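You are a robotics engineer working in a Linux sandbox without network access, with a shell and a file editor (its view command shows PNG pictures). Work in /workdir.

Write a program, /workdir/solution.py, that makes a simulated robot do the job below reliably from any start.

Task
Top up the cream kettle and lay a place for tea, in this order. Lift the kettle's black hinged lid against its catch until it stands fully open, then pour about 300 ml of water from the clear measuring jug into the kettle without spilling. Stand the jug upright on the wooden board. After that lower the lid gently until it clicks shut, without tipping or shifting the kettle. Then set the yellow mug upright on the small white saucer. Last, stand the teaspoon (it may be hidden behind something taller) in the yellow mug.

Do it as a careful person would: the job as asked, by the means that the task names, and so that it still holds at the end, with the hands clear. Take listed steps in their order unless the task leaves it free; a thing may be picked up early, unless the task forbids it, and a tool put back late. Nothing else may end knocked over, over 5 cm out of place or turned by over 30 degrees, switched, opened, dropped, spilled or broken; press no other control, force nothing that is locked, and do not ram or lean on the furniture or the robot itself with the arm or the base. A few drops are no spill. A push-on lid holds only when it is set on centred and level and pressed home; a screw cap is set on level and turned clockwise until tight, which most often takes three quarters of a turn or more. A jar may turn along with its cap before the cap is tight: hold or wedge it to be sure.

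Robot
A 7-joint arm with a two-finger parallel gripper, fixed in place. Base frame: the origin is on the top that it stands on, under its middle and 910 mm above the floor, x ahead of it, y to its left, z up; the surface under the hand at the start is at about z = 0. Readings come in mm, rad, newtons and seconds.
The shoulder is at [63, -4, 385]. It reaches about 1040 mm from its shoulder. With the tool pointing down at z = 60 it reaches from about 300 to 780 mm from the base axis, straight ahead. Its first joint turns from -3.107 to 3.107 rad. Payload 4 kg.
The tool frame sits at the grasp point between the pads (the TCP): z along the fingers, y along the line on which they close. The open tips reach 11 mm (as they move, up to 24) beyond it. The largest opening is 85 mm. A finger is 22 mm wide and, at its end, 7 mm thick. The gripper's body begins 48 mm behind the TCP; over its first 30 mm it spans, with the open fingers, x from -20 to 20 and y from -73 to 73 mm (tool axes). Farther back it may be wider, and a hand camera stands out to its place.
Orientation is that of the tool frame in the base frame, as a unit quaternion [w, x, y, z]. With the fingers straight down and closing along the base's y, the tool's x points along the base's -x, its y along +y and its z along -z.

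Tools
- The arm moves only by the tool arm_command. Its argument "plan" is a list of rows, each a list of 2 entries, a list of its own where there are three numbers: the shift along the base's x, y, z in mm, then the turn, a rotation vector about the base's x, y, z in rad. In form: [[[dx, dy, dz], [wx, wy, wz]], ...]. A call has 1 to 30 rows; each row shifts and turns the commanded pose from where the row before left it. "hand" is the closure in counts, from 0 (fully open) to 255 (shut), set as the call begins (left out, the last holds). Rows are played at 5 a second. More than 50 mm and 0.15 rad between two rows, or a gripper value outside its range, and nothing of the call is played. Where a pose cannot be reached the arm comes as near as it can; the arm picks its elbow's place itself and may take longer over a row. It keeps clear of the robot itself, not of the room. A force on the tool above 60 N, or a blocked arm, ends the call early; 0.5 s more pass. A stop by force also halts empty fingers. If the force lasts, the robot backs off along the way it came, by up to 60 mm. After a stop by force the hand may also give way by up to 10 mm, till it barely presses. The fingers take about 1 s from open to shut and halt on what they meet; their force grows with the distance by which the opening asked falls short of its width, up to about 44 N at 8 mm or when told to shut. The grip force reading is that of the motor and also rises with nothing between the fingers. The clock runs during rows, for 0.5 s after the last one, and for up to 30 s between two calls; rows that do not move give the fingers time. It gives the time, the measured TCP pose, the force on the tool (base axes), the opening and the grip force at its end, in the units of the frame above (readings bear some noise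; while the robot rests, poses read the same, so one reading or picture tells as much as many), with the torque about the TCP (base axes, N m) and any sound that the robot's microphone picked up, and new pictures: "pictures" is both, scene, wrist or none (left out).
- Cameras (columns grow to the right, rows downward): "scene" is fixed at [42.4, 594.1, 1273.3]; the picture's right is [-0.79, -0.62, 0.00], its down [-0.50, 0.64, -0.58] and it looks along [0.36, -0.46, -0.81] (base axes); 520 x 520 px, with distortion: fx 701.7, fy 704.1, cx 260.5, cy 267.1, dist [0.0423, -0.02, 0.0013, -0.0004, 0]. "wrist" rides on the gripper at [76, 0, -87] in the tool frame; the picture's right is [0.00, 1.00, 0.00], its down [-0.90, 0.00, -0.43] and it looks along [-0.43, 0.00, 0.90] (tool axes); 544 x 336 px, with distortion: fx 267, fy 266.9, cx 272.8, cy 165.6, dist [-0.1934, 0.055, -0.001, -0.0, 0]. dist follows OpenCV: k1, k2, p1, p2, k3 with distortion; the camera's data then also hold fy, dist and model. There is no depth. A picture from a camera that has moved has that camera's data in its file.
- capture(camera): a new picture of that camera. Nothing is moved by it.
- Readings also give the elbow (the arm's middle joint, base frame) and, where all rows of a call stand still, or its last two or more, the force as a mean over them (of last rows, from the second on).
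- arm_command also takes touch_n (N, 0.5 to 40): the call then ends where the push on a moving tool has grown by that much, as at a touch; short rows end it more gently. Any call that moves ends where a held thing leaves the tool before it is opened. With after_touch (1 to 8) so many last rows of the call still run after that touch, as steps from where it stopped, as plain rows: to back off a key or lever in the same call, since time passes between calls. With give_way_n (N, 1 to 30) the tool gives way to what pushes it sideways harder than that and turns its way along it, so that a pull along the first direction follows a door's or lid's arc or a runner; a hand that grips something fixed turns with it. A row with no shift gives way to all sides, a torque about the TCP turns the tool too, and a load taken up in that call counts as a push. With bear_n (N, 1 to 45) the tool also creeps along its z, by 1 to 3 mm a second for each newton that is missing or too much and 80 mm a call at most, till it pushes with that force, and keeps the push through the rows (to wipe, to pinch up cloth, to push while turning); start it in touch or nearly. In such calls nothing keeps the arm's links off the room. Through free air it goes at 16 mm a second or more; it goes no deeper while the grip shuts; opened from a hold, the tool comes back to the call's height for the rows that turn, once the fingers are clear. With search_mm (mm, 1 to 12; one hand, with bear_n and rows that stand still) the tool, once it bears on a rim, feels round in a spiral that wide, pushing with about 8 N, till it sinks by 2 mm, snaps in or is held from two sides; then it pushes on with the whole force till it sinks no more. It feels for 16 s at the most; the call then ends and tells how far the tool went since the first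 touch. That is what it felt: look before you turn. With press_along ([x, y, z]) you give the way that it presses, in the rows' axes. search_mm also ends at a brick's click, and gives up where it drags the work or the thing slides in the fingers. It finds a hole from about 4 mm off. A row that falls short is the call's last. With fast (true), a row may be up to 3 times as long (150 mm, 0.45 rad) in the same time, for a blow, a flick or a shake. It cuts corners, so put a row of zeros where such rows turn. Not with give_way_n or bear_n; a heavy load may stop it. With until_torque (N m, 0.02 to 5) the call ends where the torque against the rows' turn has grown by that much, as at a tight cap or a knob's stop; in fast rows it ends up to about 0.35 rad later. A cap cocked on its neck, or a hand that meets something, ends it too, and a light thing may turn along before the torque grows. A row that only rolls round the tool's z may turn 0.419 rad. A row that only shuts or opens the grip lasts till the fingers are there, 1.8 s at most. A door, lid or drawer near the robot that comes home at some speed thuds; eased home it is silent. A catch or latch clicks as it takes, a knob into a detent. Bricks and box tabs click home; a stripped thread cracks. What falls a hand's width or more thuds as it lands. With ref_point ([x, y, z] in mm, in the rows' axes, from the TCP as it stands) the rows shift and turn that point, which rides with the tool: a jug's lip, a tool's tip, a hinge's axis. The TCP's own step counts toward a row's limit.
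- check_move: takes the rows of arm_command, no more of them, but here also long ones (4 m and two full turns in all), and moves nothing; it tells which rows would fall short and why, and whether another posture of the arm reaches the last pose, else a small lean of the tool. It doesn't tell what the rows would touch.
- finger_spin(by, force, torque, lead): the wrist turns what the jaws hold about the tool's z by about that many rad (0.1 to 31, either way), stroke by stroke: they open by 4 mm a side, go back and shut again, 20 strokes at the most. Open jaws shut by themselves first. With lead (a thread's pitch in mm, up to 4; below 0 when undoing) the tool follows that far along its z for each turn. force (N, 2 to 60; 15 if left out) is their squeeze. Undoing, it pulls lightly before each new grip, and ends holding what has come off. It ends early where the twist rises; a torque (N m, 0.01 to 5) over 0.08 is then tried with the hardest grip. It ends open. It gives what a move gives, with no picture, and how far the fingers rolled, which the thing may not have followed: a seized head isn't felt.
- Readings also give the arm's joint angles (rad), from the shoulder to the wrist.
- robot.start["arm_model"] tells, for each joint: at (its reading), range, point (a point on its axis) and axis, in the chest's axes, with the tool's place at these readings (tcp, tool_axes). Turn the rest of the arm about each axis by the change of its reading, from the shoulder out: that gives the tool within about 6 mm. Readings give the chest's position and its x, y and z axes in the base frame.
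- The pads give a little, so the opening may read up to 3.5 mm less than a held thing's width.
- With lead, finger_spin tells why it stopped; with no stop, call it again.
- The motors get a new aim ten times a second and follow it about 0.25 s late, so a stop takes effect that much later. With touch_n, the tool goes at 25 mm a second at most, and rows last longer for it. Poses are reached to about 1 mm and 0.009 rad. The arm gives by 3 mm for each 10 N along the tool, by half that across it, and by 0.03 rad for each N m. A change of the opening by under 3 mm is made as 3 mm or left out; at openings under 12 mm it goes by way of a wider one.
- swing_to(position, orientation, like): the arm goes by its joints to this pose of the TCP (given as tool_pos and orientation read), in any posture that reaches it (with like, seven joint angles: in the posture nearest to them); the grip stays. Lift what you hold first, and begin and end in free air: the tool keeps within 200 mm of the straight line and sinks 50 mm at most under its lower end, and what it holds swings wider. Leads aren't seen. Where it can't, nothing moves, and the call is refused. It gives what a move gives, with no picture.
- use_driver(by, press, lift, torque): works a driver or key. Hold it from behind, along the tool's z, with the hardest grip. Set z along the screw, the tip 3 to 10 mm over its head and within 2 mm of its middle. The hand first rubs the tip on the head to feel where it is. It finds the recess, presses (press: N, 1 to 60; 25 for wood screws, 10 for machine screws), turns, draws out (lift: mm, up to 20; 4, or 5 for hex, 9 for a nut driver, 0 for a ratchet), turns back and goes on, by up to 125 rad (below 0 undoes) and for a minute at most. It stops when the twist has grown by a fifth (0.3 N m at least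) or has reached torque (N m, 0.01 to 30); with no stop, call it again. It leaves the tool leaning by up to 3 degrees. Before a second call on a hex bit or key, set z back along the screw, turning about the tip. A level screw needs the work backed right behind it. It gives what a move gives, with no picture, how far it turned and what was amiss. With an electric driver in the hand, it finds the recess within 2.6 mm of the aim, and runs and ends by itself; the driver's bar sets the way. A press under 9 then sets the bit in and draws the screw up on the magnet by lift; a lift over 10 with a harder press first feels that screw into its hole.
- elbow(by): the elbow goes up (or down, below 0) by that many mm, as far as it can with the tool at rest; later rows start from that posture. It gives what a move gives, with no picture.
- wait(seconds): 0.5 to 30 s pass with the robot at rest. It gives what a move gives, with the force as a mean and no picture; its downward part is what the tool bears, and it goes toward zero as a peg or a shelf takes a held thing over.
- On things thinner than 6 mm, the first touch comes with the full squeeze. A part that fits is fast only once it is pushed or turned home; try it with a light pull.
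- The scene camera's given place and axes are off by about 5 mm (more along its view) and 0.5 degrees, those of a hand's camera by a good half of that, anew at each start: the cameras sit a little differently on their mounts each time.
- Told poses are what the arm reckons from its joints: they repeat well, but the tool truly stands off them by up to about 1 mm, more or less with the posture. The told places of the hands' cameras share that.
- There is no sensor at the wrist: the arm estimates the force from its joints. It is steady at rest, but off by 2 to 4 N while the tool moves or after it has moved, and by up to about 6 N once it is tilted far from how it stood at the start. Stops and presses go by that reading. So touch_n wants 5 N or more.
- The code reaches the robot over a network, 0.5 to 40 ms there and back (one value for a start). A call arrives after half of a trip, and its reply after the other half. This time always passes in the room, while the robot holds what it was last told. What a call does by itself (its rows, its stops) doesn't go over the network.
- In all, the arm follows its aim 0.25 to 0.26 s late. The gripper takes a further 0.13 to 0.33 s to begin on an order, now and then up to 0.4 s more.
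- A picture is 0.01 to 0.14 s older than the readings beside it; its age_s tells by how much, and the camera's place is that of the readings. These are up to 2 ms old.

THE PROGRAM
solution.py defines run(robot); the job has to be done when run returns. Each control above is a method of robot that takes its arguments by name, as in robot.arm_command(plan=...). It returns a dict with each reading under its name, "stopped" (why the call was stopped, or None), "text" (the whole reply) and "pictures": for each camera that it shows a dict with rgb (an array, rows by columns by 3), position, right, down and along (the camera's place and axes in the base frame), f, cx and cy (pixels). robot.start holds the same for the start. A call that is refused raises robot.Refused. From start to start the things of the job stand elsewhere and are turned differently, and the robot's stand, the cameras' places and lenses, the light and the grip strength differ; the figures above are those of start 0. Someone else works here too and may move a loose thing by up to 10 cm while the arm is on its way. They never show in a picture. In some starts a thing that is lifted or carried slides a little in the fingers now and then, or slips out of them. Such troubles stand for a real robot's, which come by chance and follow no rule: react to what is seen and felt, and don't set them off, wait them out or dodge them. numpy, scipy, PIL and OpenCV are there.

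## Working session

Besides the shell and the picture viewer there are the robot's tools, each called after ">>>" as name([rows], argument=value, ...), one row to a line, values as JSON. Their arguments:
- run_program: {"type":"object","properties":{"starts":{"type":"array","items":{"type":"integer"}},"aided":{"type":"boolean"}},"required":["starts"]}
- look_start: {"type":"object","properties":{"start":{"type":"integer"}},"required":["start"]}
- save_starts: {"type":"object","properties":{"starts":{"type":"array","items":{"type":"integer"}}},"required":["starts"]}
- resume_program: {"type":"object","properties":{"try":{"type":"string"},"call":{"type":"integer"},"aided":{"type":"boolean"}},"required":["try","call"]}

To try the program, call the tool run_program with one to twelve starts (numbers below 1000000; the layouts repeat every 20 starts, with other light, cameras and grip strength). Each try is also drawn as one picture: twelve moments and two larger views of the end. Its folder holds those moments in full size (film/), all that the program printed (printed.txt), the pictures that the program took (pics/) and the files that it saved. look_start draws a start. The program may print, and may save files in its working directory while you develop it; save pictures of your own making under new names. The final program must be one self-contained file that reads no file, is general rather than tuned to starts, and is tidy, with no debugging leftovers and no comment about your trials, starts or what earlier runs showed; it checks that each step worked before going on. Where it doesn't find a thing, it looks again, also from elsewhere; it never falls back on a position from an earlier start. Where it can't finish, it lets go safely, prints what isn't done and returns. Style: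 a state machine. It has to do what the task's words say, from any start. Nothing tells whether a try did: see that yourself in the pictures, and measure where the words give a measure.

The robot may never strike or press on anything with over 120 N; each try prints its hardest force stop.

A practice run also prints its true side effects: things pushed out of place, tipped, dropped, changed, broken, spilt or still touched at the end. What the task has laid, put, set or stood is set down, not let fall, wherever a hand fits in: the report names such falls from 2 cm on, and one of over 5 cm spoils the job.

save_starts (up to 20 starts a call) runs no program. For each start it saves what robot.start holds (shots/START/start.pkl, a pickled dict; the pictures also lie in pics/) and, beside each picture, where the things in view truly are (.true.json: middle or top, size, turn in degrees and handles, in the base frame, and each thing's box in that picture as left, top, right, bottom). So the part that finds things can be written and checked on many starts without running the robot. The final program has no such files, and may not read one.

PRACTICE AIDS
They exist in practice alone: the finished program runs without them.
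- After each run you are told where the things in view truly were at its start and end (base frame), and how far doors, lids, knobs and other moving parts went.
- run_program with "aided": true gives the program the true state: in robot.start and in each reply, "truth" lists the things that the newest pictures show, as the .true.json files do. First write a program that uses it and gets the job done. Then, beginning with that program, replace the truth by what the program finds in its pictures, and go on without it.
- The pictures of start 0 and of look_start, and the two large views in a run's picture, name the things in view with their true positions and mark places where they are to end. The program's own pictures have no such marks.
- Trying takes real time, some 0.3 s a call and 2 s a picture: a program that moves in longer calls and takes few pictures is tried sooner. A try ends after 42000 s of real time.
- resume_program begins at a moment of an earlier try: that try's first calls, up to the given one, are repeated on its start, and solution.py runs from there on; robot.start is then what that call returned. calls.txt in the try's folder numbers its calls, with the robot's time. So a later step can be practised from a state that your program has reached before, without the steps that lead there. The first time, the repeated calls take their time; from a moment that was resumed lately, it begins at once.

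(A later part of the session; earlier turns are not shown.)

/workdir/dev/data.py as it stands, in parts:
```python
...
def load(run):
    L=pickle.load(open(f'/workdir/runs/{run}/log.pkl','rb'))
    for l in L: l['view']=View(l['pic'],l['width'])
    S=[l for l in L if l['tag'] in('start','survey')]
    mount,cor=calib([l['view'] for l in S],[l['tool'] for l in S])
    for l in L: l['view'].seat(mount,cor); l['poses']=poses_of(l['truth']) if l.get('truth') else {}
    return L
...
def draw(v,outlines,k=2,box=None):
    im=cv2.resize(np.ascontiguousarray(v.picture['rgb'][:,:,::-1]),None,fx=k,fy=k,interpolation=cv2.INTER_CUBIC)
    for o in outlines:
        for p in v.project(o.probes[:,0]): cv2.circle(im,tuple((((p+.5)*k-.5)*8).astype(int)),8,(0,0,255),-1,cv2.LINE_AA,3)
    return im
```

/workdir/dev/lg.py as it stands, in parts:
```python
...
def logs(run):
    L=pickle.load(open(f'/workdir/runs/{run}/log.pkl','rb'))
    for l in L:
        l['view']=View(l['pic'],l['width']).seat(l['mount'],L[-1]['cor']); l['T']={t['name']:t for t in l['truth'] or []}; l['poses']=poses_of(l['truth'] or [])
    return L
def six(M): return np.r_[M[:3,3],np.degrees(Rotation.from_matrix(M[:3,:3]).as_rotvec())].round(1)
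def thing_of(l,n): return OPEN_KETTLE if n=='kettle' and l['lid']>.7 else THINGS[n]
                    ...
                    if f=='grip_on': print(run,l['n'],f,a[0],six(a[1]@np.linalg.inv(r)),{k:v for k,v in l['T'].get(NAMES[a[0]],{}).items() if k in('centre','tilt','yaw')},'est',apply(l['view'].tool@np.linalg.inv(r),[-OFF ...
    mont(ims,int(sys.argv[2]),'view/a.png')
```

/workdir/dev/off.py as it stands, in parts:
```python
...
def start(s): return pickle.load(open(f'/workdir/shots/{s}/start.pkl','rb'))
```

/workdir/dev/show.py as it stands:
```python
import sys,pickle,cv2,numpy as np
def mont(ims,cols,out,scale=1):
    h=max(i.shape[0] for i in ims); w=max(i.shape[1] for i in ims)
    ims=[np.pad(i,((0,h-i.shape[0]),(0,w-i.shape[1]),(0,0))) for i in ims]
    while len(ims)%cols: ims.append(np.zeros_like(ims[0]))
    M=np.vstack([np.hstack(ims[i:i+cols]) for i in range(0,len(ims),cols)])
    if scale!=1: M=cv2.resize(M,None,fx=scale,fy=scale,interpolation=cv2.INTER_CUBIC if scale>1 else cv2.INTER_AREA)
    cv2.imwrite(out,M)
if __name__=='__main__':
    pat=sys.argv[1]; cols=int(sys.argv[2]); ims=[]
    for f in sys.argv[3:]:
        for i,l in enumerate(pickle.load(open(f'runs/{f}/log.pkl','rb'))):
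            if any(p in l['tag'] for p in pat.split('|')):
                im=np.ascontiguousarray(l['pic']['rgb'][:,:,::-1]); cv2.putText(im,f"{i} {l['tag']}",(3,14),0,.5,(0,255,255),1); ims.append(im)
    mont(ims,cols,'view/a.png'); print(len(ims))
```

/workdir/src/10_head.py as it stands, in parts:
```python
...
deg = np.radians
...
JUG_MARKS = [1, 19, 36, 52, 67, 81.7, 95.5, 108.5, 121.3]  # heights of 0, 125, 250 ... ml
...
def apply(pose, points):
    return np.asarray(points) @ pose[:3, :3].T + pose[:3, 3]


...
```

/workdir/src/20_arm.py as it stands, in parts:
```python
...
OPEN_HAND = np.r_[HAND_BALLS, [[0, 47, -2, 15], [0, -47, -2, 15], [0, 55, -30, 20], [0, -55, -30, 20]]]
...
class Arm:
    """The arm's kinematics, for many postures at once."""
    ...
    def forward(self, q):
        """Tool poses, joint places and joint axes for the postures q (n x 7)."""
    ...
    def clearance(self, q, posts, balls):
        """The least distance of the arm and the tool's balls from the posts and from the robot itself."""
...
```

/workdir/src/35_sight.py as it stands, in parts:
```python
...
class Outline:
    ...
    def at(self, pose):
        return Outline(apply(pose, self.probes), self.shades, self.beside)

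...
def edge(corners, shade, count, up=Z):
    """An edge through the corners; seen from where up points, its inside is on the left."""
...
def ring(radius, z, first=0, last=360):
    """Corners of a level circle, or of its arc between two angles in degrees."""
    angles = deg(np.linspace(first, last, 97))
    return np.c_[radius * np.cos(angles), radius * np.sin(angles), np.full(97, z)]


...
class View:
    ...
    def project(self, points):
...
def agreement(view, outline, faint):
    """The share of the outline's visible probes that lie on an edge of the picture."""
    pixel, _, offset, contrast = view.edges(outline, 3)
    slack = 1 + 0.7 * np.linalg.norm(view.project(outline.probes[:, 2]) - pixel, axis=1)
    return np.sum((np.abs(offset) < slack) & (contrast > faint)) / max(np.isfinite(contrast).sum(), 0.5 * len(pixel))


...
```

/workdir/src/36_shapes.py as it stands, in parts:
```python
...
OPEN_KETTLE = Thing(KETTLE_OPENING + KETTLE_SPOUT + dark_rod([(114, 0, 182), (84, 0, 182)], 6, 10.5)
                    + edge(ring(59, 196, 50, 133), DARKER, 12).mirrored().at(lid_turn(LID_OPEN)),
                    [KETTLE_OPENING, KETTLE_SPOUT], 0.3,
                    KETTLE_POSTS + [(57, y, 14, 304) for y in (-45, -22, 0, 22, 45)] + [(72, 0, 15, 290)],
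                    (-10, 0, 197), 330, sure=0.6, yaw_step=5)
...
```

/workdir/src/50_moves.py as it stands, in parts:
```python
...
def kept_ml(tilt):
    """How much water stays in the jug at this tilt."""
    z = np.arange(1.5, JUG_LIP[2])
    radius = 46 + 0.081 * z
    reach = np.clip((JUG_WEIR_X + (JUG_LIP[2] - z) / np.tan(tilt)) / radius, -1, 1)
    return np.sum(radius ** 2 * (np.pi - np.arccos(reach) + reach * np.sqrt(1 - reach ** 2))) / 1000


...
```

```bash
cd /workdir && cat dev/fake.py dev/ed.py dev/pour.py dev/b.sh; ls dev; ls runs/015_start0/film; nproc
```

```text
# kinematic stand-in for the robot: checks the planning on all layouts. usage: fake.py FIRST LAST [jitter]
exec(open('/workdir/dev/off.py').read())
for f in sorted(glob.glob('/workdir/src/[4-9]*.py')): exec(open(f).read())
def clear(arm,q,posts,balls):
    poses, places, _ = arm.forward(q); t = np.linspace(0, 1, 6)[:, None]
    links = [places[:, None, a] * (1 - t) + places[:, None, b] * t for a, b in ((2, 3), (3, 5), (5, 6))]
    return room(np.concatenate(links + [balls[:, :3] @ poses[:, :3, :3].transpose(0, 2, 1) + poses[:, None, :3, 3]], 1),np.r_[np.full(18, LINK_RADIUS), balls[:, 3]],posts)
class Fake:
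    class Refused(Exception): pass
    def __init__(s,st):
        s.start=st; s.arm=Arm(st); s.q=np.array(st['joint angles']); s.cmd=s.arm.forward(s.q[None])[0][0]; s.w=85.; s.t=0; s.swings=0; s.job=None; s.low=(1e9,''); s.bottle=None
    def reply(s,stopped=None):
        p=s.arm.forward(s.q[None])[0][0]
        return {'tool_pos':p[:3,3],'orientation':np.roll(Rotation.from_matrix(p[:3,:3]).as_quat(),1),'joint angles':s.q.copy(),'width':s.w,'text':'click','stopped':stopped,'time_s':s.t,'ft_force':[0,0,0]}
    def arm_command(s,plan,pictures=None,hand=None,**k):
        assert len(plan)<=30
        if hand is not None: s.w=np.interp(hand,[0,100,200,255],[85,52.4,18.4,0]) if hand<255 else s.expect
        for d,w in plan:
            assert np.linalg.norm(d)<=50 and np.linalg.norm(w)<=.15
            s.cmd[:3,3]+=d; s.cmd[:3,:3]=Rotation.from_rotvec(w).as_matrix()@s.cmd[:3,:3]
            q,e=s.arm.settle(s.q[None],s.cmd[None],6); s.q=q[0]; s.t+=.2
            if s.bottle is not None:
                c=clear(s.arm,q,[(*s.bottle[:2,3],32,195)]+[(*apply(s.bottle,[-250,y,0])[:2],30,420) for y in(20,-40,-100,-160,-200)],s.job.motion.balls)[0]
                if c<s.low[0]: s.low=(round(c),s.job.state,s.cmd[:3,3].round(),s.cmd[:3,2].round(1))
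            if e[0]>3: s.cmd=s.arm.forward(q)[0][0]; return s.reply('fell short %s'%s.q.round(1))
        s.t+=.5
        return s.reply()
    def check_move(s,plan): assert len(plan)<=30; return {'text':''}
    def wait(s,seconds): s.t+=seconds; return s.reply()
    def swing_to(s,position,orientation,like):
        s.q=np.array(like); s.cmd=s.arm.forward(s.q[None])[0][0]; s.t+=8; s.swings+=1; return s.reply()
def trial(n,jit):
    rng=np.random.default_rng(n); T=layout(n); r=Fake(start(n%20)); r.bottle=T.pop('bottle',None)
    if r.bottle is None: r.bottle=stand(*(T['saucer'][:2,3]+[-609,-34]))
    if n%20==11: r.bottle=r.bottle@turn(Z,deg(35))
    if jit:
        for _ in range(100):
            k=rng.choice(list(T)); a=rng.uniform(0,7); P=shift([jit*np.cos(a),jit*np.sin(a),0])@T[k]@turn(Z,rng.uniform(-.5,.5)); b=cover(THINGS[k].posts)
            if room(apply(P,b[:,:3])[None],b[:,3],[(*apply(Q,[x,y,0])[:2],R,h) for m,Q in T.items() if m!=k for x,y,R,h in THINGS[m].posts])[0]>15: T[k]=P; break
    j=Job(r); r.job=j; e=j.eyes; notes=[]
    e.snap=lambda:type('V',(),dict(tool=np.eye(4),hide=lambda s,p:0))(); e.calibrate=lambda v:None; e.candidates=lambda n,v:[T[n]]
    e.match=lambda n,v,g:g[0]; globals()['search']=lambda *a:[]; e.grip_on=lambda n,g:g
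    e.water_ml=lambda v:390 if j.water is None else j.water
    e.lid_angle=lambda v:LID_OPEN if e.lid<.5 else 0
    e.spoon_in_mug=lambda v:True
    g0=j.grasp
    def grasp(name,options,opening,widths):
        r.expect=np.mean(widths); notes.append(f"{name}{options[0]['score']:.1f}" if options else name+'-'); return g0(name,options,opening,widths)
    j.grasp=grasp
    for nm in 'take_stock open_lid take_jug pour stand_jug check_jug shut_lid take_mug set_mug check_mug take_spoon stand_spoon check_spoon'.split():
        def wrapd(f=getattr(j,nm),nm=nm):
            def g(): j.state=nm; return f()
            g.__name__=nm; return g
        setattr(j,nm,wrapd())
    import io,contextlib; out=io.StringIO(); t0=time.time()
    with contextlib.redirect_stdout(out): j.run()
    return f"{n} done {j.done} t{r.t:.0f} cpu{time.time()-t0:.0f} sw{r.swings} bottle{r.low if r.low[0]<50 else ''} {' '.join(notes[:12])} {dict(Counter(out.getvalue().splitlines())) or ''}"
if __name__=='__main__':
    from multiprocessing import Pool
    jit=float(sys.argv[3]) if len(sys.argv)>3 else 0
    with Pool() as p:
        for l in p.starmap(trial,[(n,jit) for n in range(int(sys.argv[1]),int(sys.argv[2]))]): print(l)
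def sub(f,a,b,n=1):
    f={'H':'src/10_head.py','A':'src/20_arm.py','O':'src/30_motion.py','V':'src/35_sight.py','S':'src/36_shapes.py','E':'src/40_eyes.py','M':'src/50_moves.py','J':'src/60_job.py'}.get(f,f)
    s=open(f).read(); assert a in s,(f,a); open(f,'w').write(s.replace(a,b) if n==0 else s.replace(a,b,n))
FILES={'H':'src/10_head.py','A':'src/20_arm.py','O':'src/30_motion.py','V':'src/35_sight.py','S':'src/36_shapes.py','E':'src/40_eyes.py','M':'src/50_moves.py','J':'src/60_job.py'}
def span(f,a,b,new):
    f=FILES.get(f,f); s=open(f).read(); i=s.index(a); j=s.index(b,i) if b else len(s); open(f,'w').write(s[:i]+new+s[j:])
exec(open('/workdir/dev/lg.py').read())
for run in sys.argv[1:]:
    out=[]
    for l in logs(run):
        for f,a,r in l['res']:
            if f=='grip_on' and 'tip' in l['tag']:
                J=l['view'].tool@np.linalg.inv(r); t=np.degrees(np.arccos(J[2,2]))
                if t>60: out.append((l['n'],round(float(t),1),l['T'].get('measuring jug',{}).get('tilt'),'roll',round(float(np.degrees(J[2,1])),1)))
            if f=='water_ml': out.append(round(r))
    print(run,out)
#!/bin/sh
cd /workdir && cat src/*.py dev/log.py "$@" > solution.py && python3 -m pyflakes solution.py 2>/dev/null | head; python3 -m py_compile solution.py && rm -rf __pycache__
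b.sh
ba.py
base0.py
c1.py
cal.py
calls.py
data.py
e1.py
e2.py
e3.py
e4.py
ed.py
ehead.py
err.py
fake.py
geo.py
kin0.py
lg.py
log.py
mont.py
mont2.py
off.py
p1.py
pour.py
show.py
summ.py
t.py
x1.py
x2.py
00_0s.png
01_24s.png
02_53s.png
03_77s.png
04_106s.png
05_144s.png
06_197s.png
07_261s.png
08_336s.png
09_416s.png
10_521s.png
11_613s.png
2
```

```bash
cd /workdir && cat dev/off.py dev/data.py | head -80; cat > dev/t.py <<'E'
exec(open('/workdir/dev/lg.py').read())
C=pickle.load(open('runs/015_start0/calls.pkl','rb'))
st=pickle.load(open('shots/0/start.pkl','rb')); arm=Arm(st)
L=logs('015_start0')
for c in C:
    if c['n'] in (67,68,69,70,78):
        q=np.array([c['joint angles']]); P,pl,_=arm.forward(q)
        print(c['n'],q.round(2),'\n',pl[0].round().tolist(),'\n',P[0].round(2).tolist(), c['stopped'])
l=[l for l in L if l['n']<69][-1]
print({k:six(v) for k,v in l['places'].items()})
print([(t['name'],t.get('centre'),t.get('size')) for t in L[0]['truth']])
E
python3 dev/t.py; sed -n 66,72p runs/015_start0/calls.txt | cut -c1-900
```

```text
import sys,pickle,json,time,glob
sys.path.insert(0,'/workdir/dev')
for f in sorted(glob.glob('/workdir/src/[1-3]*.py')): exec(open(f).read())
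np.set_printoptions(precision=2,suppress=True,linewidth=160)
OFF={'kettle':-31,'measuring jug':-14.5,'mug':-19}
NAMES={'kettle':'kettle','jug':'measuring jug','mug':'mug','saucer':'saucer','spoon':'teaspoon','board':'board'}
def poses_of(things):
    T={t['name']:t for t in things}; out={}
    for k,n in NAMES.items():
        if n in T:
            t=T[n]; c=t.get('centre') or t['top']; out[k]=stand(c[0],c[1],deg(t['yaw']))@shift([OFF.get(n,0),0,0])
    if 'dish soap cap' in T: out['bottle']=stand(*T['dish soap cap']['centre'][:2])
    return out
def layout(s):
    return poses_of(sum([json.load(open(f'/workdir/shots/{s%20}/pics/000_{c}.true.json'))['things'] for c in('scene','wrist')],[]))
def start(s): return pickle.load(open(f'/workdir/shots/{s}/start.pkl','rb'))
exec(open('/workdir/dev/off.py').read())
from show import mont
import copy
def calib(vs,tools):
    mount=np.mean([np.linalg.inv(t)@v.told for v,t in zip(vs,tools)],0)
    v=copy.copy(vs[0]); v.fields=np.mean([w.fields for w in vs],0); v.camera=np.eye(4); v.clear=np.ones((336,544),np.uint8)
    x,q=fit(v,lambda n:PADS.at(np.linalg.inv(mount@nudge(n))),[1.5,1.5,3,.3,.3,.3],(12,8,5,3,2,2),.1)
    return mount,nudge(x)
def load(run):
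    L=pickle.load(open(f'/workdir/runs/{run}/log.pkl','rb'))
    for l in L: l['view']=View(l['pic'],l['width'])
    S=[l for l in L if l['tag'] in('start','survey')]
    mount,cor=calib([l['view'] for l in S],[l['tool'] for l in S])
    for l in L: l['view'].seat(mount,cor); l['poses']=poses_of(l['truth']) if l.get('truth') else {}
    return L
def rect(v,P,z,xr,yr,res=.25):
    x,y=np.meshgrid(np.arange(*xr,res),np.arange(yr[1],yr[0],-res)); uv=v.project(apply(P,np.stack([x,y,0*x+z],-1))).astype(np.float32)
    return cv2.remap(np.ascontiguousarray(v.picture['rgb'][:,:,::-1]),uv[...,0],uv[...,1],cv2.INTER_CUBIC)
def grid(im,xr,yr,res=.25,g=10):
    im=np.ascontiguousarray(im.astype(np.uint8))
    for a in range(-200,200,g):
        for b in range(-200,200,g): cv2.circle(im,(int((a-xr[0])/res),int((yr[1]-b)/res)),1,(0,0,255) if a%50 and b%50 else (0,255,0),-1)
        if a%20==0: cv2.putText(im,str(a),(int((a-xr[0])/res)-10,12),0,.4,(255,0,0),1); cv2.putText(im,str(a),(2,int((yr[1]-a)/res)+4),0,.4,(255,0,0),1)
    return im
def draw(v,outlines,k=2,box=None):
    im=cv2.resize(np.ascontiguousarray(v.picture['rgb'][:,:,::-1]),None,fx=k,fy=k,interpolation=cv2.INTER_CUBIC)
    for o in outlines:
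        for p in v.project(o.probes[:,0]): cv2.circle(im,tuple((((p+.5)*k-.5)*8).astype(int)),8,(0,0,255),-1,cv2.LINE_AA,3)
    return im
67 [[-0.37 -0.24  0.09  2.24 -0.74  0.88  2.52]] 
 [[60.0, 0.0, 257.0], [58.0, -5.0, 385.0], [10.0, 7.0, 589.0], [-33.0, 30.0, 794.0], [140.0, -45.0, 706.0], [227.0, -86.0, 661.0], [317.0, -30.0, 531.0]] 
 [[-0.17, 0.83, 0.54, 393.0], [0.94, -0.03, 0.33, 17.32], [0.29, 0.56, -0.78, 421.28], [0.0, 0.0, 0.0, 1.0]] None
68 [[-0.64  0.35 -0.06  1.75  2.22 -1.23 -0.25]] 
 [[60.0, 0.0, 257.0], [57.0, -4.0, 385.0], [110.0, -52.0, 583.0], [171.0, -90.0, 781.0], [325.0, -183.0, 676.0], [402.0, -233.0, 623.0], [473.0, -128.0, 514.0]] 
 [[-0.43, 0.8, 0.43, 533.08], [0.77, 0.08, 0.63, -38.32], [0.47, 0.6, -0.65, 421.75], [0.0, 0.0, 0.0, 1.0]] None
69 [[-0.64  0.98 -0.04  1.76  2.21 -1.23 -0.24]] 
 [[60.0, 0.0, 257.0], [57.0, -4.0, 385.0], [193.0, -114.0, 502.0], [337.0, -213.0, 620.0], [411.0, -249.0, 428.0], [446.0, -270.0, 331.0], [468.0, -126.0, 248.0]] 
 [[-0.08, 0.99, 0.13, 486.98], [0.51, -0.07, 0.86, -4.03], [0.86, 0.14, -0.5, 177.0], [0.0, 0.0, 0.0, 1.0]] stopped in row 8: the force on the tool passed its limit at 60 N (the readings are from after the stop); the commanded pose is now the measured one
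70 [[-0.64  0.98 -0.04  1.76  2.21 -1.23 -0.24]] 
 [[60.0, 0.0, 257.0], [57.0, -4.0, 385.0], [193.0, -114.0, 503.0], [336.0, -213.0, 621.0], [411.0, -249.0, 429.0], [447.0, -270.0, 332.0], [468.0, -126.0, 249.0]] 
 [[-0.08, 0.99, 0.13, 486.84], [0.51, -0.07, 0.86, -3.98], [0.86, 0.14, -0.5, 178.08], [0.0, 0.0, 0.0, 1.0]] None
78 [[-0.56  1.05  0.04  1.83  2.16 -1.2  -0.23]] 
 [[60.0, 0.0, 257.0], [57.0, -4.0, 385.0], [208.0, -107.0, 489.0], [366.0, -200.0, 593.0], [411.0, -229.0, 392.0], [432.0, -247.0, 289.0], [445.0, -103.0, 205.0]] 
 [[0.04, 1.0, 0.08, 455.67], [0.5, -0.09, 0.86, 19.48], [0.86, 0.0, -0.5, 133.32], [0.0, 0.0, 0.0, 1.0]] None
{'kettle': array([610.5, -30. ,   0. ,   0. ,   0. ,  89.7]), 'jug': array([367. , 121.9,   0. ,   0. ,   0. ,  -4.9]), 'board': array([ 380.9, -131.7,    0. ,    0. ,    0. ,    0.1]), 'mug': array([ 615., -227.,    0.,    0.,    0.,  150.]), 'saucer': array([ 828., -242.,    0.,    0.,    0.,    0.]), 'spoon': array([ 579.,  259.,    0.,   -0.,   -0., -136.])}
[('kettle lid', [609.0, -27.0, 199.0], None), ('measuring jug', [374.0, 135.0, 73.0], [173.0, 120.0, 145.0]), ('kettle', [610.0, 1.0, 98.0], [219.0, 156.0, 196.0]), ('board', None, [239.0, 162.0]), ('mug', [602.0, -219.0, 48.0], [116.0, 78.0, 95.0]), ('saucer', None, [70.0, 70.0]), ('teaspoon', [579.0, 261.0, 7.0], [140.0, 29.0, 14.0]), ('mug yellow', None, [51.0, 51.0])]
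66 122.7 s capture
67 126.8 s arm_command
68 136.8 s swing_to
69 138.9 s arm_command
70 140.0 s arm_command
71 140.1 s check_move
72 143.7 s arm_command
```

View /workdir/runs/015_start0/film/05_144s.png

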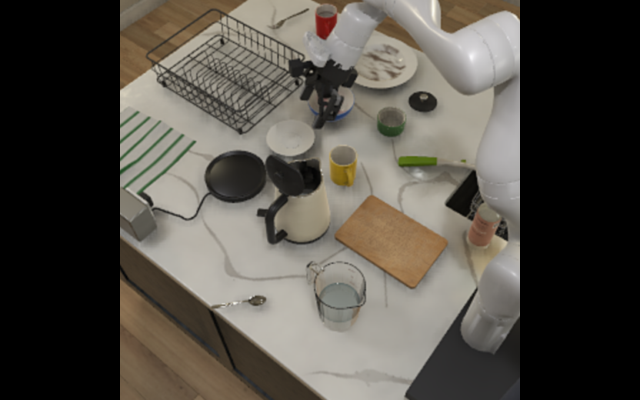

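```bash
cd /workdir && cat > dev/t.py <<'E'
exec(open('/workdir/dev/lg.py').read())
C={c['n']:c for c in pickle.load(open('runs/015_start0/calls.pkl','rb'))}
st=pickle.load(open('shots/0/start.pkl','rb')); arm=Arm(st)
L=logs('015_start0'); l=[l for l in L if l['n']<69][-1]
posts={n:[(*apply(p,[x,y,0])[:2],r,h) for x,y,r,h in thing_of(l,n).posts] for n,p in l['places'].items()}
a=np.array(C[68]['joint angles']); b=np.array(C[69]['joint angles'])
for s in np.arange(0.6,1.3,.05):
    q=(a+s*(b-a))[None]; P=arm.forward(q)[0][0]
    print(round(s,2),P[:3,3].round(),{n:round(float(arm.clearance(q,p,OPEN_HAND)[0])) for n,p in posts.items() if n in('kettle','mug','jug')})
E
python3 dev/t.py
```

```text
0.6 [520. -29. 270.] {'kettle': 30, 'jug': 152, 'mug': 199}
0.65 [517. -27. 258.] {'kettle': 28, 'jug': 141, 'mug': 186}
0.7 [514. -24. 246.] {'kettle': 26, 'jug': 131, 'mug': 174}
0.75 [510. -21. 234.] {'kettle': 24, 'jug': 121, 'mug': 162}
0.8 [506. -18. 222.] {'kettle': 22, 'jug': 111, 'mug': 151}
0.85 [502. -15. 211.] {'kettle': 9, 'jug': 101, 'mug': 140}
0.9 [497. -12. 199.] {'kettle': -1, 'jug': 92, 'mug': 131}
0.95 [492.  -8. 188.] {'kettle': -3, 'jug': 82, 'mug': 122}
1.0 [487.  -4. 177.] {'kettle': -7, 'jug': 73, 'mug': 116}
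1.05 [481.   0. 166.] {'kettle': -2, 'jug': 64, 'mug': 110}
1.1 [476.   4. 156.] {'kettle': 3, 'jug': 57, 'mug': 107}
1.15 [470.   9. 145.] {'kettle': 9, 'jug': 49, 'mug': 105}
1.2 [463.  13. 135.] {'kettle': 16, 'jug': 42, 'mug': 106}
1.25 [457.  18. 125.] {'kettle': 22, 'jug': 35, 'mug': 108}
```

```bash
cd /workdir && cat > dev/t.py <<'E'
exec(open('/workdir/dev/lg.py').read())
ims=[]
for run in ('015_start0','015_start12'):
  for l in logs(run):
    for f,a,r in l['res']:
        if f=='water_ml':
            P=[x for x in l['res'] if x[0]=='match'][-1][2]; z=np.interp(r,125*np.arange(9),JUG_MARKS)
            v=l['view']; c=v.project(apply(P,[0,0,50])).astype(int)
            a=draw(v,[],3); b=draw(v,[edge(ring(46.2+.081*z,z),0,24).at(P)],3)
            x0,y0=max(0,c[0]*3-190),max(0,c[1]*3-230)
            im=np.ascontiguousarray(b[y0:y0+420,x0:x0+380]); cv2.putText(im,f"{run[4:]} {l['n']} {r:.0f} z{z:.1f}",(3,14),0,.5,(0,255,255),1); ims.append(im)
print(len(ims)); mont(ims[:12],4,'view/a.png')
print([(t,round(kept_ml(deg(t)))) for t in (60,64,68.6,73.2,74.2,74.8,76.2,80,84)])
E
python3 dev/t.py; python3 dev/pour.py 015_start0 015_start12 014_start12; cat runs/015_start0/printed.txt | tail -12
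```

```text
10
[(60, 328), (64, 246), (68.6, 162), (73.2, 91), (74.2, 77), (74.8, 70), (76.2, 53), (80, 16), (84, 0)]
015_start0 [397, 394, 400, (96, 70.0, 71, 'roll', 0.6), (99, 73.2, 74, 'roll', 0.8), 134, 134, (142, 62.7, 64, 'roll', 0.8), (144, 71.4, 72, 'roll', 0.1), (147, 74.8, 75, 'roll', 0.3), 116]
015_start12 [381, (71, 71.3, 72, 'roll', -0.8), (74, 74.2, 74, 'roll', -1.3), 130, 130, (119, 61.4, 63, 'roll', 1.0), (121, 73.0, 75, 'roll', -0.1), (124, 76.2, 78, 'roll', -0.4), 102]
014_start12 []
take_jug: the arm was stopped: stopped in row 8: the force on the tool passed its limit at 60 N (the readings are from after the stop); the commanded pose is now the measured one
take_mug: the mug is no longer where it was
done 6 t 612.7 ml [397, 394, 400, 134, 134, 116] lid [81.0, 1.8]
```

View /workdir/view/a.png

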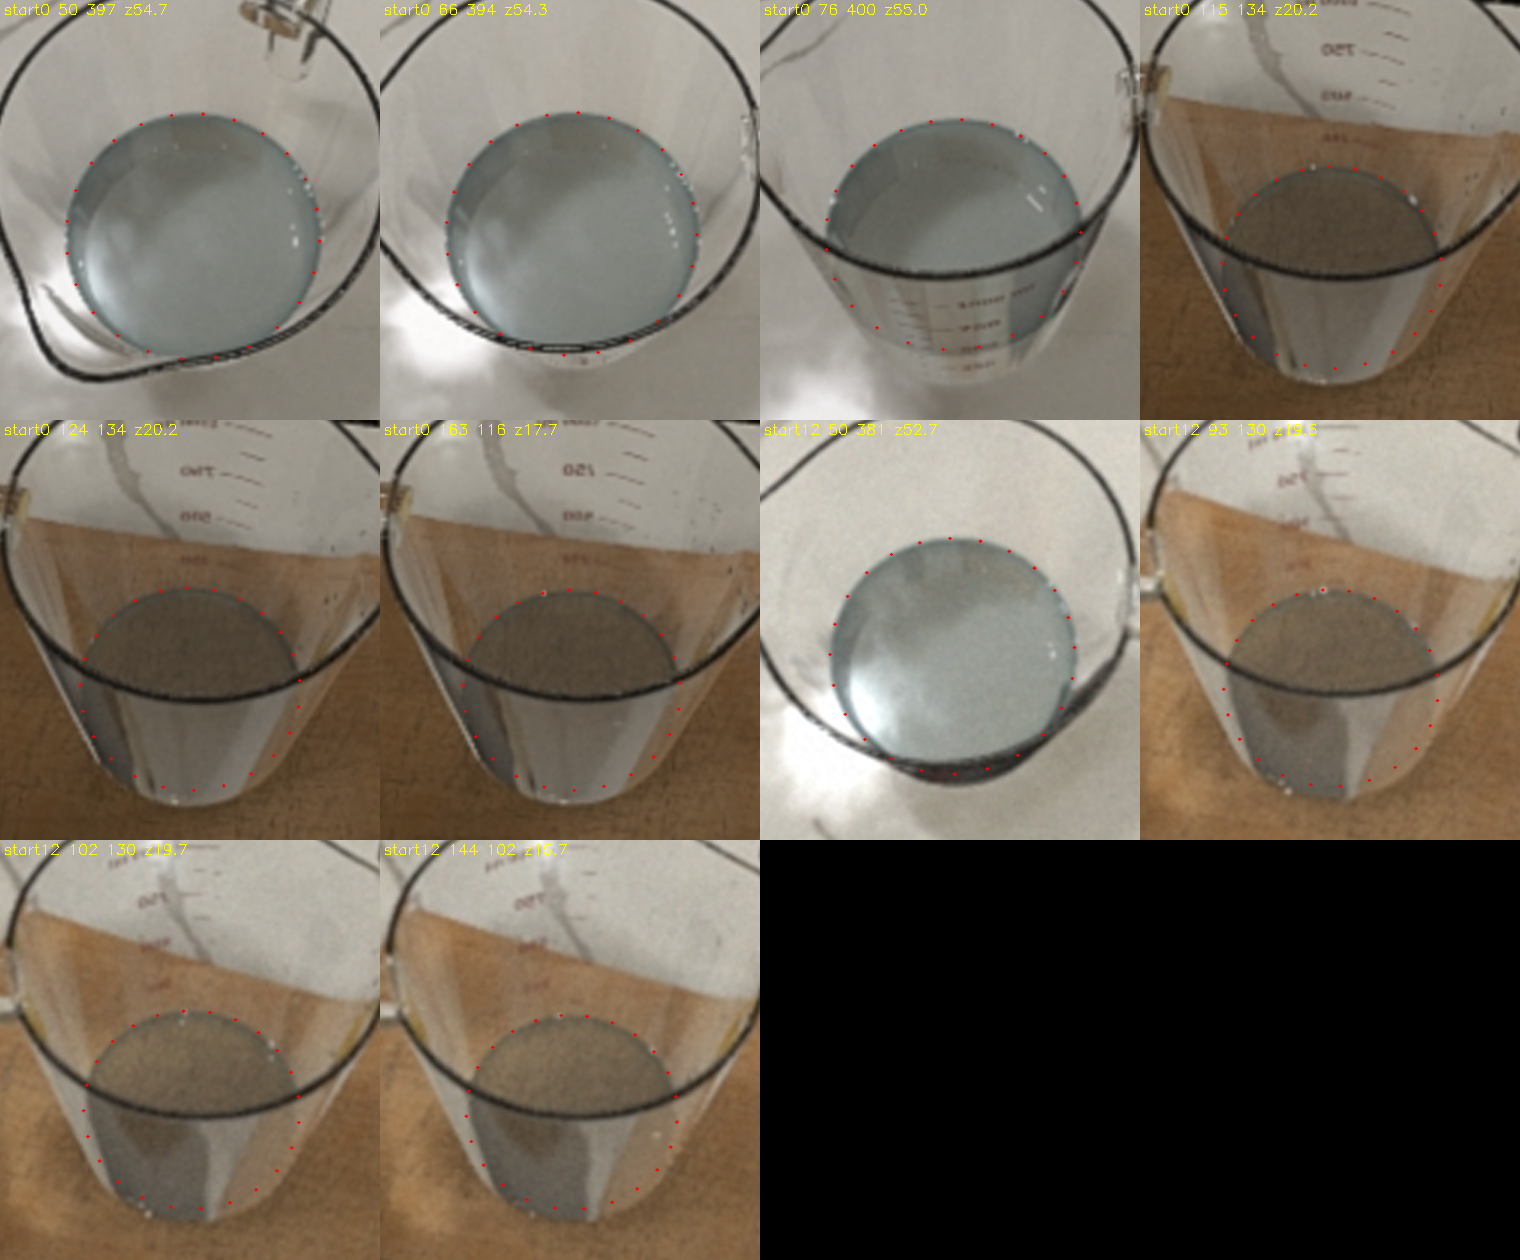

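```bash
cd /workdir && cat > dev/t.py <<'E'
exec(open('/workdir/dev/lg.py').read())
ims=[]
for run in ('015_start0','015_start12'):
  for l in logs(run):
    for f,a,r in l['res']:
        if f=='match' and r is None:
            print(run,l['n'],l['tag'],a[0],six(a[1][0]),six(l['poses'][a[0]]) if a[0] in l['poses'] else None)
            im=draw(l['view'],[thing_of(l,a[0]).outline.at(a[1][0])],1); im[l['view'].clear==0]//=2; cv2.putText(im,f"{run[4:]} {l['n']}",(3,14),0,.5,(0,255,255),1); ims.append(im)
mont(ims[:9],3,'view/a.png')
E
python3 dev/t.py
```

```text
015_start0 201 take_mug/lift:mug/grasp:mug mug [ 616.9 -229.8    0.     0.     0.   145. ] [ 617.6 -229.9    0.     0.     0.   145. ]
015_start0 263 stand_spoon/set_down:mug/bring:mug/recheck:mug/peek/view_from mug [ 827.7 -243.1    6.     0.     0.    73. ] [ 827.4 -243.2    0.     0.     0.    73. ]
015_start0 266 stand_spoon/set_down:mug/bring:mug/recheck:mug/peek/view_from mug [ 827.7 -243.1    6.     0.     0.    73. ] [ 827.4 -243.2    0.     0.     0.    73. ]
015_start0 269 stand_spoon/set_down:mug/bring:mug/recheck:mug/peek/view_from mug [ 827.7 -243.1    6.     0.     0.    73. ] [ 827.4 -243.2    0.     0.     0.    73. ]
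015_start12 154 shut_lid/swing_lid/grasp:kettle kettle [663.7  26.2   0.    0.    0.  -88.5] [663.5  31.    0.    0.    0.  -89. ]
015_start12 238 stand_spoon/set_down:mug/bring:mug/recheck:mug/peek/view_from mug [ 852.1 -183.2    6.     0.     0.   166.6] [ 853.5 -181.3    0.     0.     0.   167. ]
015_start12 241 stand_spoon/set_down:mug/bring:mug/recheck:mug/peek/view_from mug [ 852.1 -183.2    6.     0.     0.   166.6] [ 853.5 -181.3    0.     0.     0.   167. ]
015_start12 244 stand_spoon/set_down:mug/bring:mug/recheck:mug/peek/view_from mug [ 852.1 -183.2    6.     0.     0.   166.6] [ 853.5 -181.3    0.     0.     0.   167. ]
```

View /workdir/view/a.png

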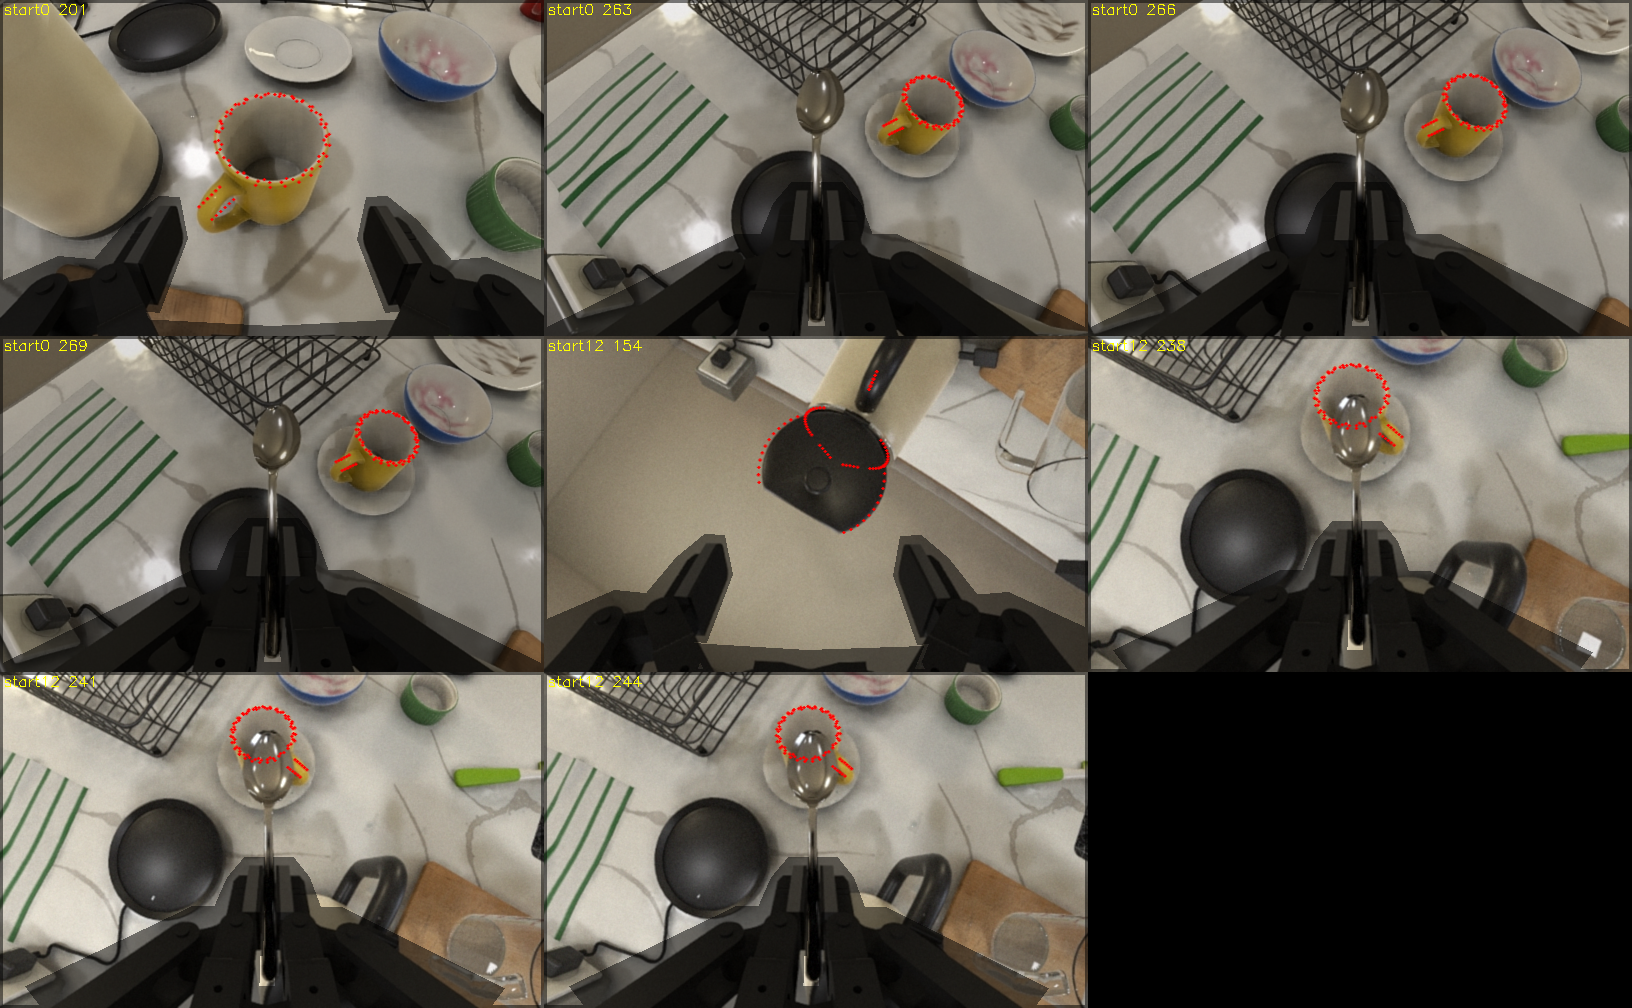

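```bash
cd /workdir && cat dev/err.py; cat > dev/t.py <<'E'
exec(open('/workdir/dev/lg.py').read())
ims=[]
for run in sorted(glob.glob('runs/01[0-5]*')):
  run=run[5:]
  try: L=logs(run)
  except Exception as e: print(run,e); continue
  for l in L:
    for f,a,r in l['res']:
        if f=='match' and a[0]=='kettle' and l['lid']>.7 and 'kettle' in l['poses']:
            T=l['poses']['kettle']; eye=apply(np.linalg.inv(T),l['view'].camera[:3,3])
            print(run,l['n'],l['tag'][-30:],'eye',eye.round(),six(np.linalg.inv(T)@r)[[0,1,5]] if r is not None else None, round(agreement(l['view'],OPEN_KETTLE.outline.at(T),.05),2))
            if run>='014':
                v=l['view']; c=v.project(apply(T,[20,0,220])).astype(int); b=draw(v,[OPEN_KETTLE.outline.at(T)],2)
                x0,y0=max(0,c[0]*2-190),max(0,c[1]*2-190); im=np.zeros((380,380,3),np.uint8); t=b[y0:y0+380,x0:x0+380]; im[:t.shape[0],:t.shape[1]]=t; cv2.putText(im,f"{run} {l['n']}",(3,14),0,.5,(0,255,255),1); ims.append(im)
mont(ims[::2][:12],4,'view/a.png')
E
python3 dev/t.py
```

```text
# perception errors against the truth, in the thing's frame. usage: err.py PATTERN runs...
exec(open('/workdir/dev/lg.py').read())
E={}
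for run in sys.argv[2:]:
    for l in logs(run):
        ms=[(a[0],r) for f,a,r in l['res'] if f=='match']
        for n in dict.fromkeys(n for n,_ in ms):
            r=[r for k,r in ms if k==n][-1]; key=l['tag'].split('/')[0]+':'+n+(' g' if 'grasp' in l['tag'] else '')
            if not any(p in key for p in sys.argv[1].split('|')): continue
            if r is None: print(run,l['n'],key,'NO MATCH'); continue
            if n not in l['poses']: continue
            d=np.linalg.inv(l['poses'][n])@r; per=THINGS[n].period; th=thing_of(l,n)
            E.setdefault(key,[]).append([*d[:2,3],(np.degrees(yaw_of(d))+per/2)%per-per/2,agreement(l['view'],th.outline.at(r),min(th.faint/2,.05))])
for k,e in E.items(): e=np.array(e); print(k,len(e),'mean',e.mean(0).round(1)[:3],'sd',e.std(0).round(1)[:3],'max',abs(e).max(0).round(1)[:3],'share>=',e[:,3].min().round(2))
012_start4 30 take_jug/locate:kettle/look eye [ -8.   2. 532.] [1.2 1.  0.2] 0.63
012_start4 45 kettle/locate:kettle/look/peek eye [-56. 179. 442.] [-149.3   77.6   19.1] 0.15
012_start4 47 kettle/locate:kettle/look/peek eye [  4. -81. 445.] None 0.08
012_start4 49 kettle/locate:kettle/look/peek eye [166.  -6. 569.] [ 2.   0.4 -1.2] 0.41
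012_start4 51 kettle/locate:kettle/look/peek eye [-320.  -88.  445.] None 0.0
012_start4 53 kettle/locate:kettle/look/peek eye [-320.  -88.  444.] None 0.0
012_start4 55 kettle/locate:kettle/look/peek eye [-223. -142.  567.] None 0.0
012_start4 57 kettle/locate:kettle/look/peek eye [ 258. -107.  444.] None 0.56
012_start4 59 kettle/locate:kettle/look/peek eye [ 258. -108.  446.] None 0.54
012_start4 61 kettle/locate:kettle/look/peek eye [365. -76. 568.] None 0.41
012_start4 66 kettle/locate:kettle/look/peek eye [-101.  159.  444.] [-140.7  -14.4  -27.9] 0.08
012_start4 68 kettle/locate:kettle/look/peek eye [  48. -115.  447.] [2.4 0.7 2.8] 0.23
012_start4 70 kettle/locate:kettle/look/peek eye [325.  12. 571.] None 0.45
012_start4 76 kettle/locate:kettle/look/peek eye [213. 408. 719.] [0.7 3.  0.9] 0.56
013_start4 40 g/locate:kettle/look/view_from eye [ -7.  -0. 532.] [1.2 0.9 0.4] 0.64
013_start4 59 /recheck:kettle/peek/view_from eye [203. -87. 441.] [ 3.6 -0.4 -0.8] 0.43
013_start4 97 g/locate:kettle/look/view_from eye [ -7.  -0. 532.] [1.6 0.4 0.4] 0.65
013_start4 114 /recheck:kettle/peek/view_from eye [236. -10. 425.] None 0.4
013_start4 117 /recheck:kettle/peek/view_from eye [276.  66. 448.] None 0.45
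013_start4 120 /recheck:kettle/peek/view_from eye [273. 250. 472.] [2.3 1.3 3.6] 0.38
013_start4 156 g/locate:kettle/look/view_from eye [ -7.  -0. 532.] [1.8 0.8 0.2] 0.6
013_start4 173 /recheck:kettle/peek/view_from eye [235.  -6. 426.] None 0.39
013_start4 176 /recheck:kettle/peek/view_from eye [275.  74. 448.] None 0.53
013_start4 179 /recheck:kettle/peek/view_from eye [270. 259. 469.] None 0.37
013_start4 215 g/locate:kettle/look/view_from eye [ -6.   0. 532.] [2.  1.5 0.3] 0.47
013_start4 232 /recheck:kettle/peek/view_from eye [237.  -8. 425.] None 0.36
013_start4 235 /recheck:kettle/peek/view_from eye [277.  70. 446.] None 0.51
013_start4 238 /recheck:kettle/peek/view_from eye [273. 255. 469.] None 0.33
013_start4 274 g/locate:kettle/look/view_from eye [ -6.   0. 533.] [1.6 0.9 0.3] 0.62
013_start4 291 /recheck:kettle/peek/view_from eye [236.  -8. 426.] None 0.37
013_start4 294 /recheck:kettle/peek/view_from eye [276.  68. 447.] None 0.51
013_start4 297 /recheck:kettle/peek/view_from eye [274. 254. 469.] None 0.36
013_start4 333 g/locate:kettle/look/view_from eye [ -7.   1. 532.] [1.9 1.  0.4] 0.59
013_start4 350 /recheck:kettle/peek/view_from eye [235.  -6. 427.] None 0.45
013_start4 353 /recheck:kettle/peek/view_from eye [276.  70. 447.] None 0.44
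013_start4 356 /recheck:kettle/peek/view_from eye [272. 255. 469.] None 0.36
013_start4 392 g/locate:kettle/look/view_from eye [ -6.   0. 531.] [1.6 0.4 0.4] 0.65
013_start4 409 /recheck:kettle/peek/view_from eye [224. -73. 426.] None 0.32
013_start4 412 /recheck:kettle/peek/view_from eye [284. -11. 447.] None 0.46
013_start4 415 /recheck:kettle/peek/view_from eye [333.  12. 515.] None 0.36
014_start12 44 locate:kettle/look/view_from eye [ -7.  -0. 532.] [ 3.5  0.8 -0. ] 0.54
014_start12 48  eye [291. -18. 335.] None 0.47
014_start12 95 locate:kettle/look/view_from eye [ -6.   4. 531.] [ 3.8  1.7 -0.4] 0.49
014_start12 99  eye [291. -21. 337.] None 0.55
014_start12 147 locate:kettle/look/view_from eye [ -6.   1. 532.] [ 4.   1.  -0.6] 0.55
014_start12 151  eye [290. -20. 337.] [ 3.6 -1.  -0.1] 0.46
015_start0 47 g/locate:kettle/look/view_from eye [-12.   2. 526.] [-0.4 -0.2 -0.2] 0.73
015_start0 63 g/locate:kettle/look/view_from eye [-12.   1. 525.] [-0.  -0.5 -0.3] 0.68
015_start0 73 g/locate:kettle/look/view_from eye [-10.   1. 526.] [ 0.4 -0.2  0.3] 0.77
015_start0 88 /recheck:kettle/peek/view_from eye [-94. 224. 422.] [-0.6 -0.   0.9] 0.67
015_start0 121 g/locate:kettle/look/view_from eye [ -9.   0. 526.] [-0.2 -0.2  0.1] 0.74
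015_start0 137 /recheck:kettle/peek/view_from eye [-94. 208. 435.] [-1.2 -0.2 -0.1] 0.69
015_start0 169 d/locate:kettle/look/view_from eye [-10.   1. 526.] [-0.1 -0.3  0.1] 0.76
015_start0 172 hut_lid/swing_lid/grasp:kettle eye [285.  32. 288.] [ 0.7 -0.4 -0. ] 0.74
015_start12 47 g/locate:kettle/look/view_from eye [ -5.  -0. 532.] [4.7 0.2 0.3] 0.54
015_start12 63 /recheck:kettle/peek/view_from eye [-143. -183.  442.] [ 0.6 -1.2 -0.2] 0.6
015_start12 99 g/locate:kettle/look/view_from eye [ -3.  -2. 533.] [4.3 0.3 0.1] 0.65
015_start12 114 /recheck:kettle/peek/view_from eye [ -79. -234.  426.] [ 2.8 -1.7  2.5] 0.55
015_start12 150 d/locate:kettle/look/view_from eye [ -3.  -2. 531.] [4.8 0.1 0.5] 0.76
015_start12 154 hut_lid/swing_lid/grasp:kettle eye [291. -16. 336.] None 0.36
015_start12 158 d/locate:kettle/look/view_from eye [ -2.  -0. 531.] [ 3.4  1.1 -0.3] 0.65
015_start12 161 hut_lid/swing_lid/grasp:kettle eye [291. -19. 335.] [ 3.4 -1.5  0.4] 0.41
```

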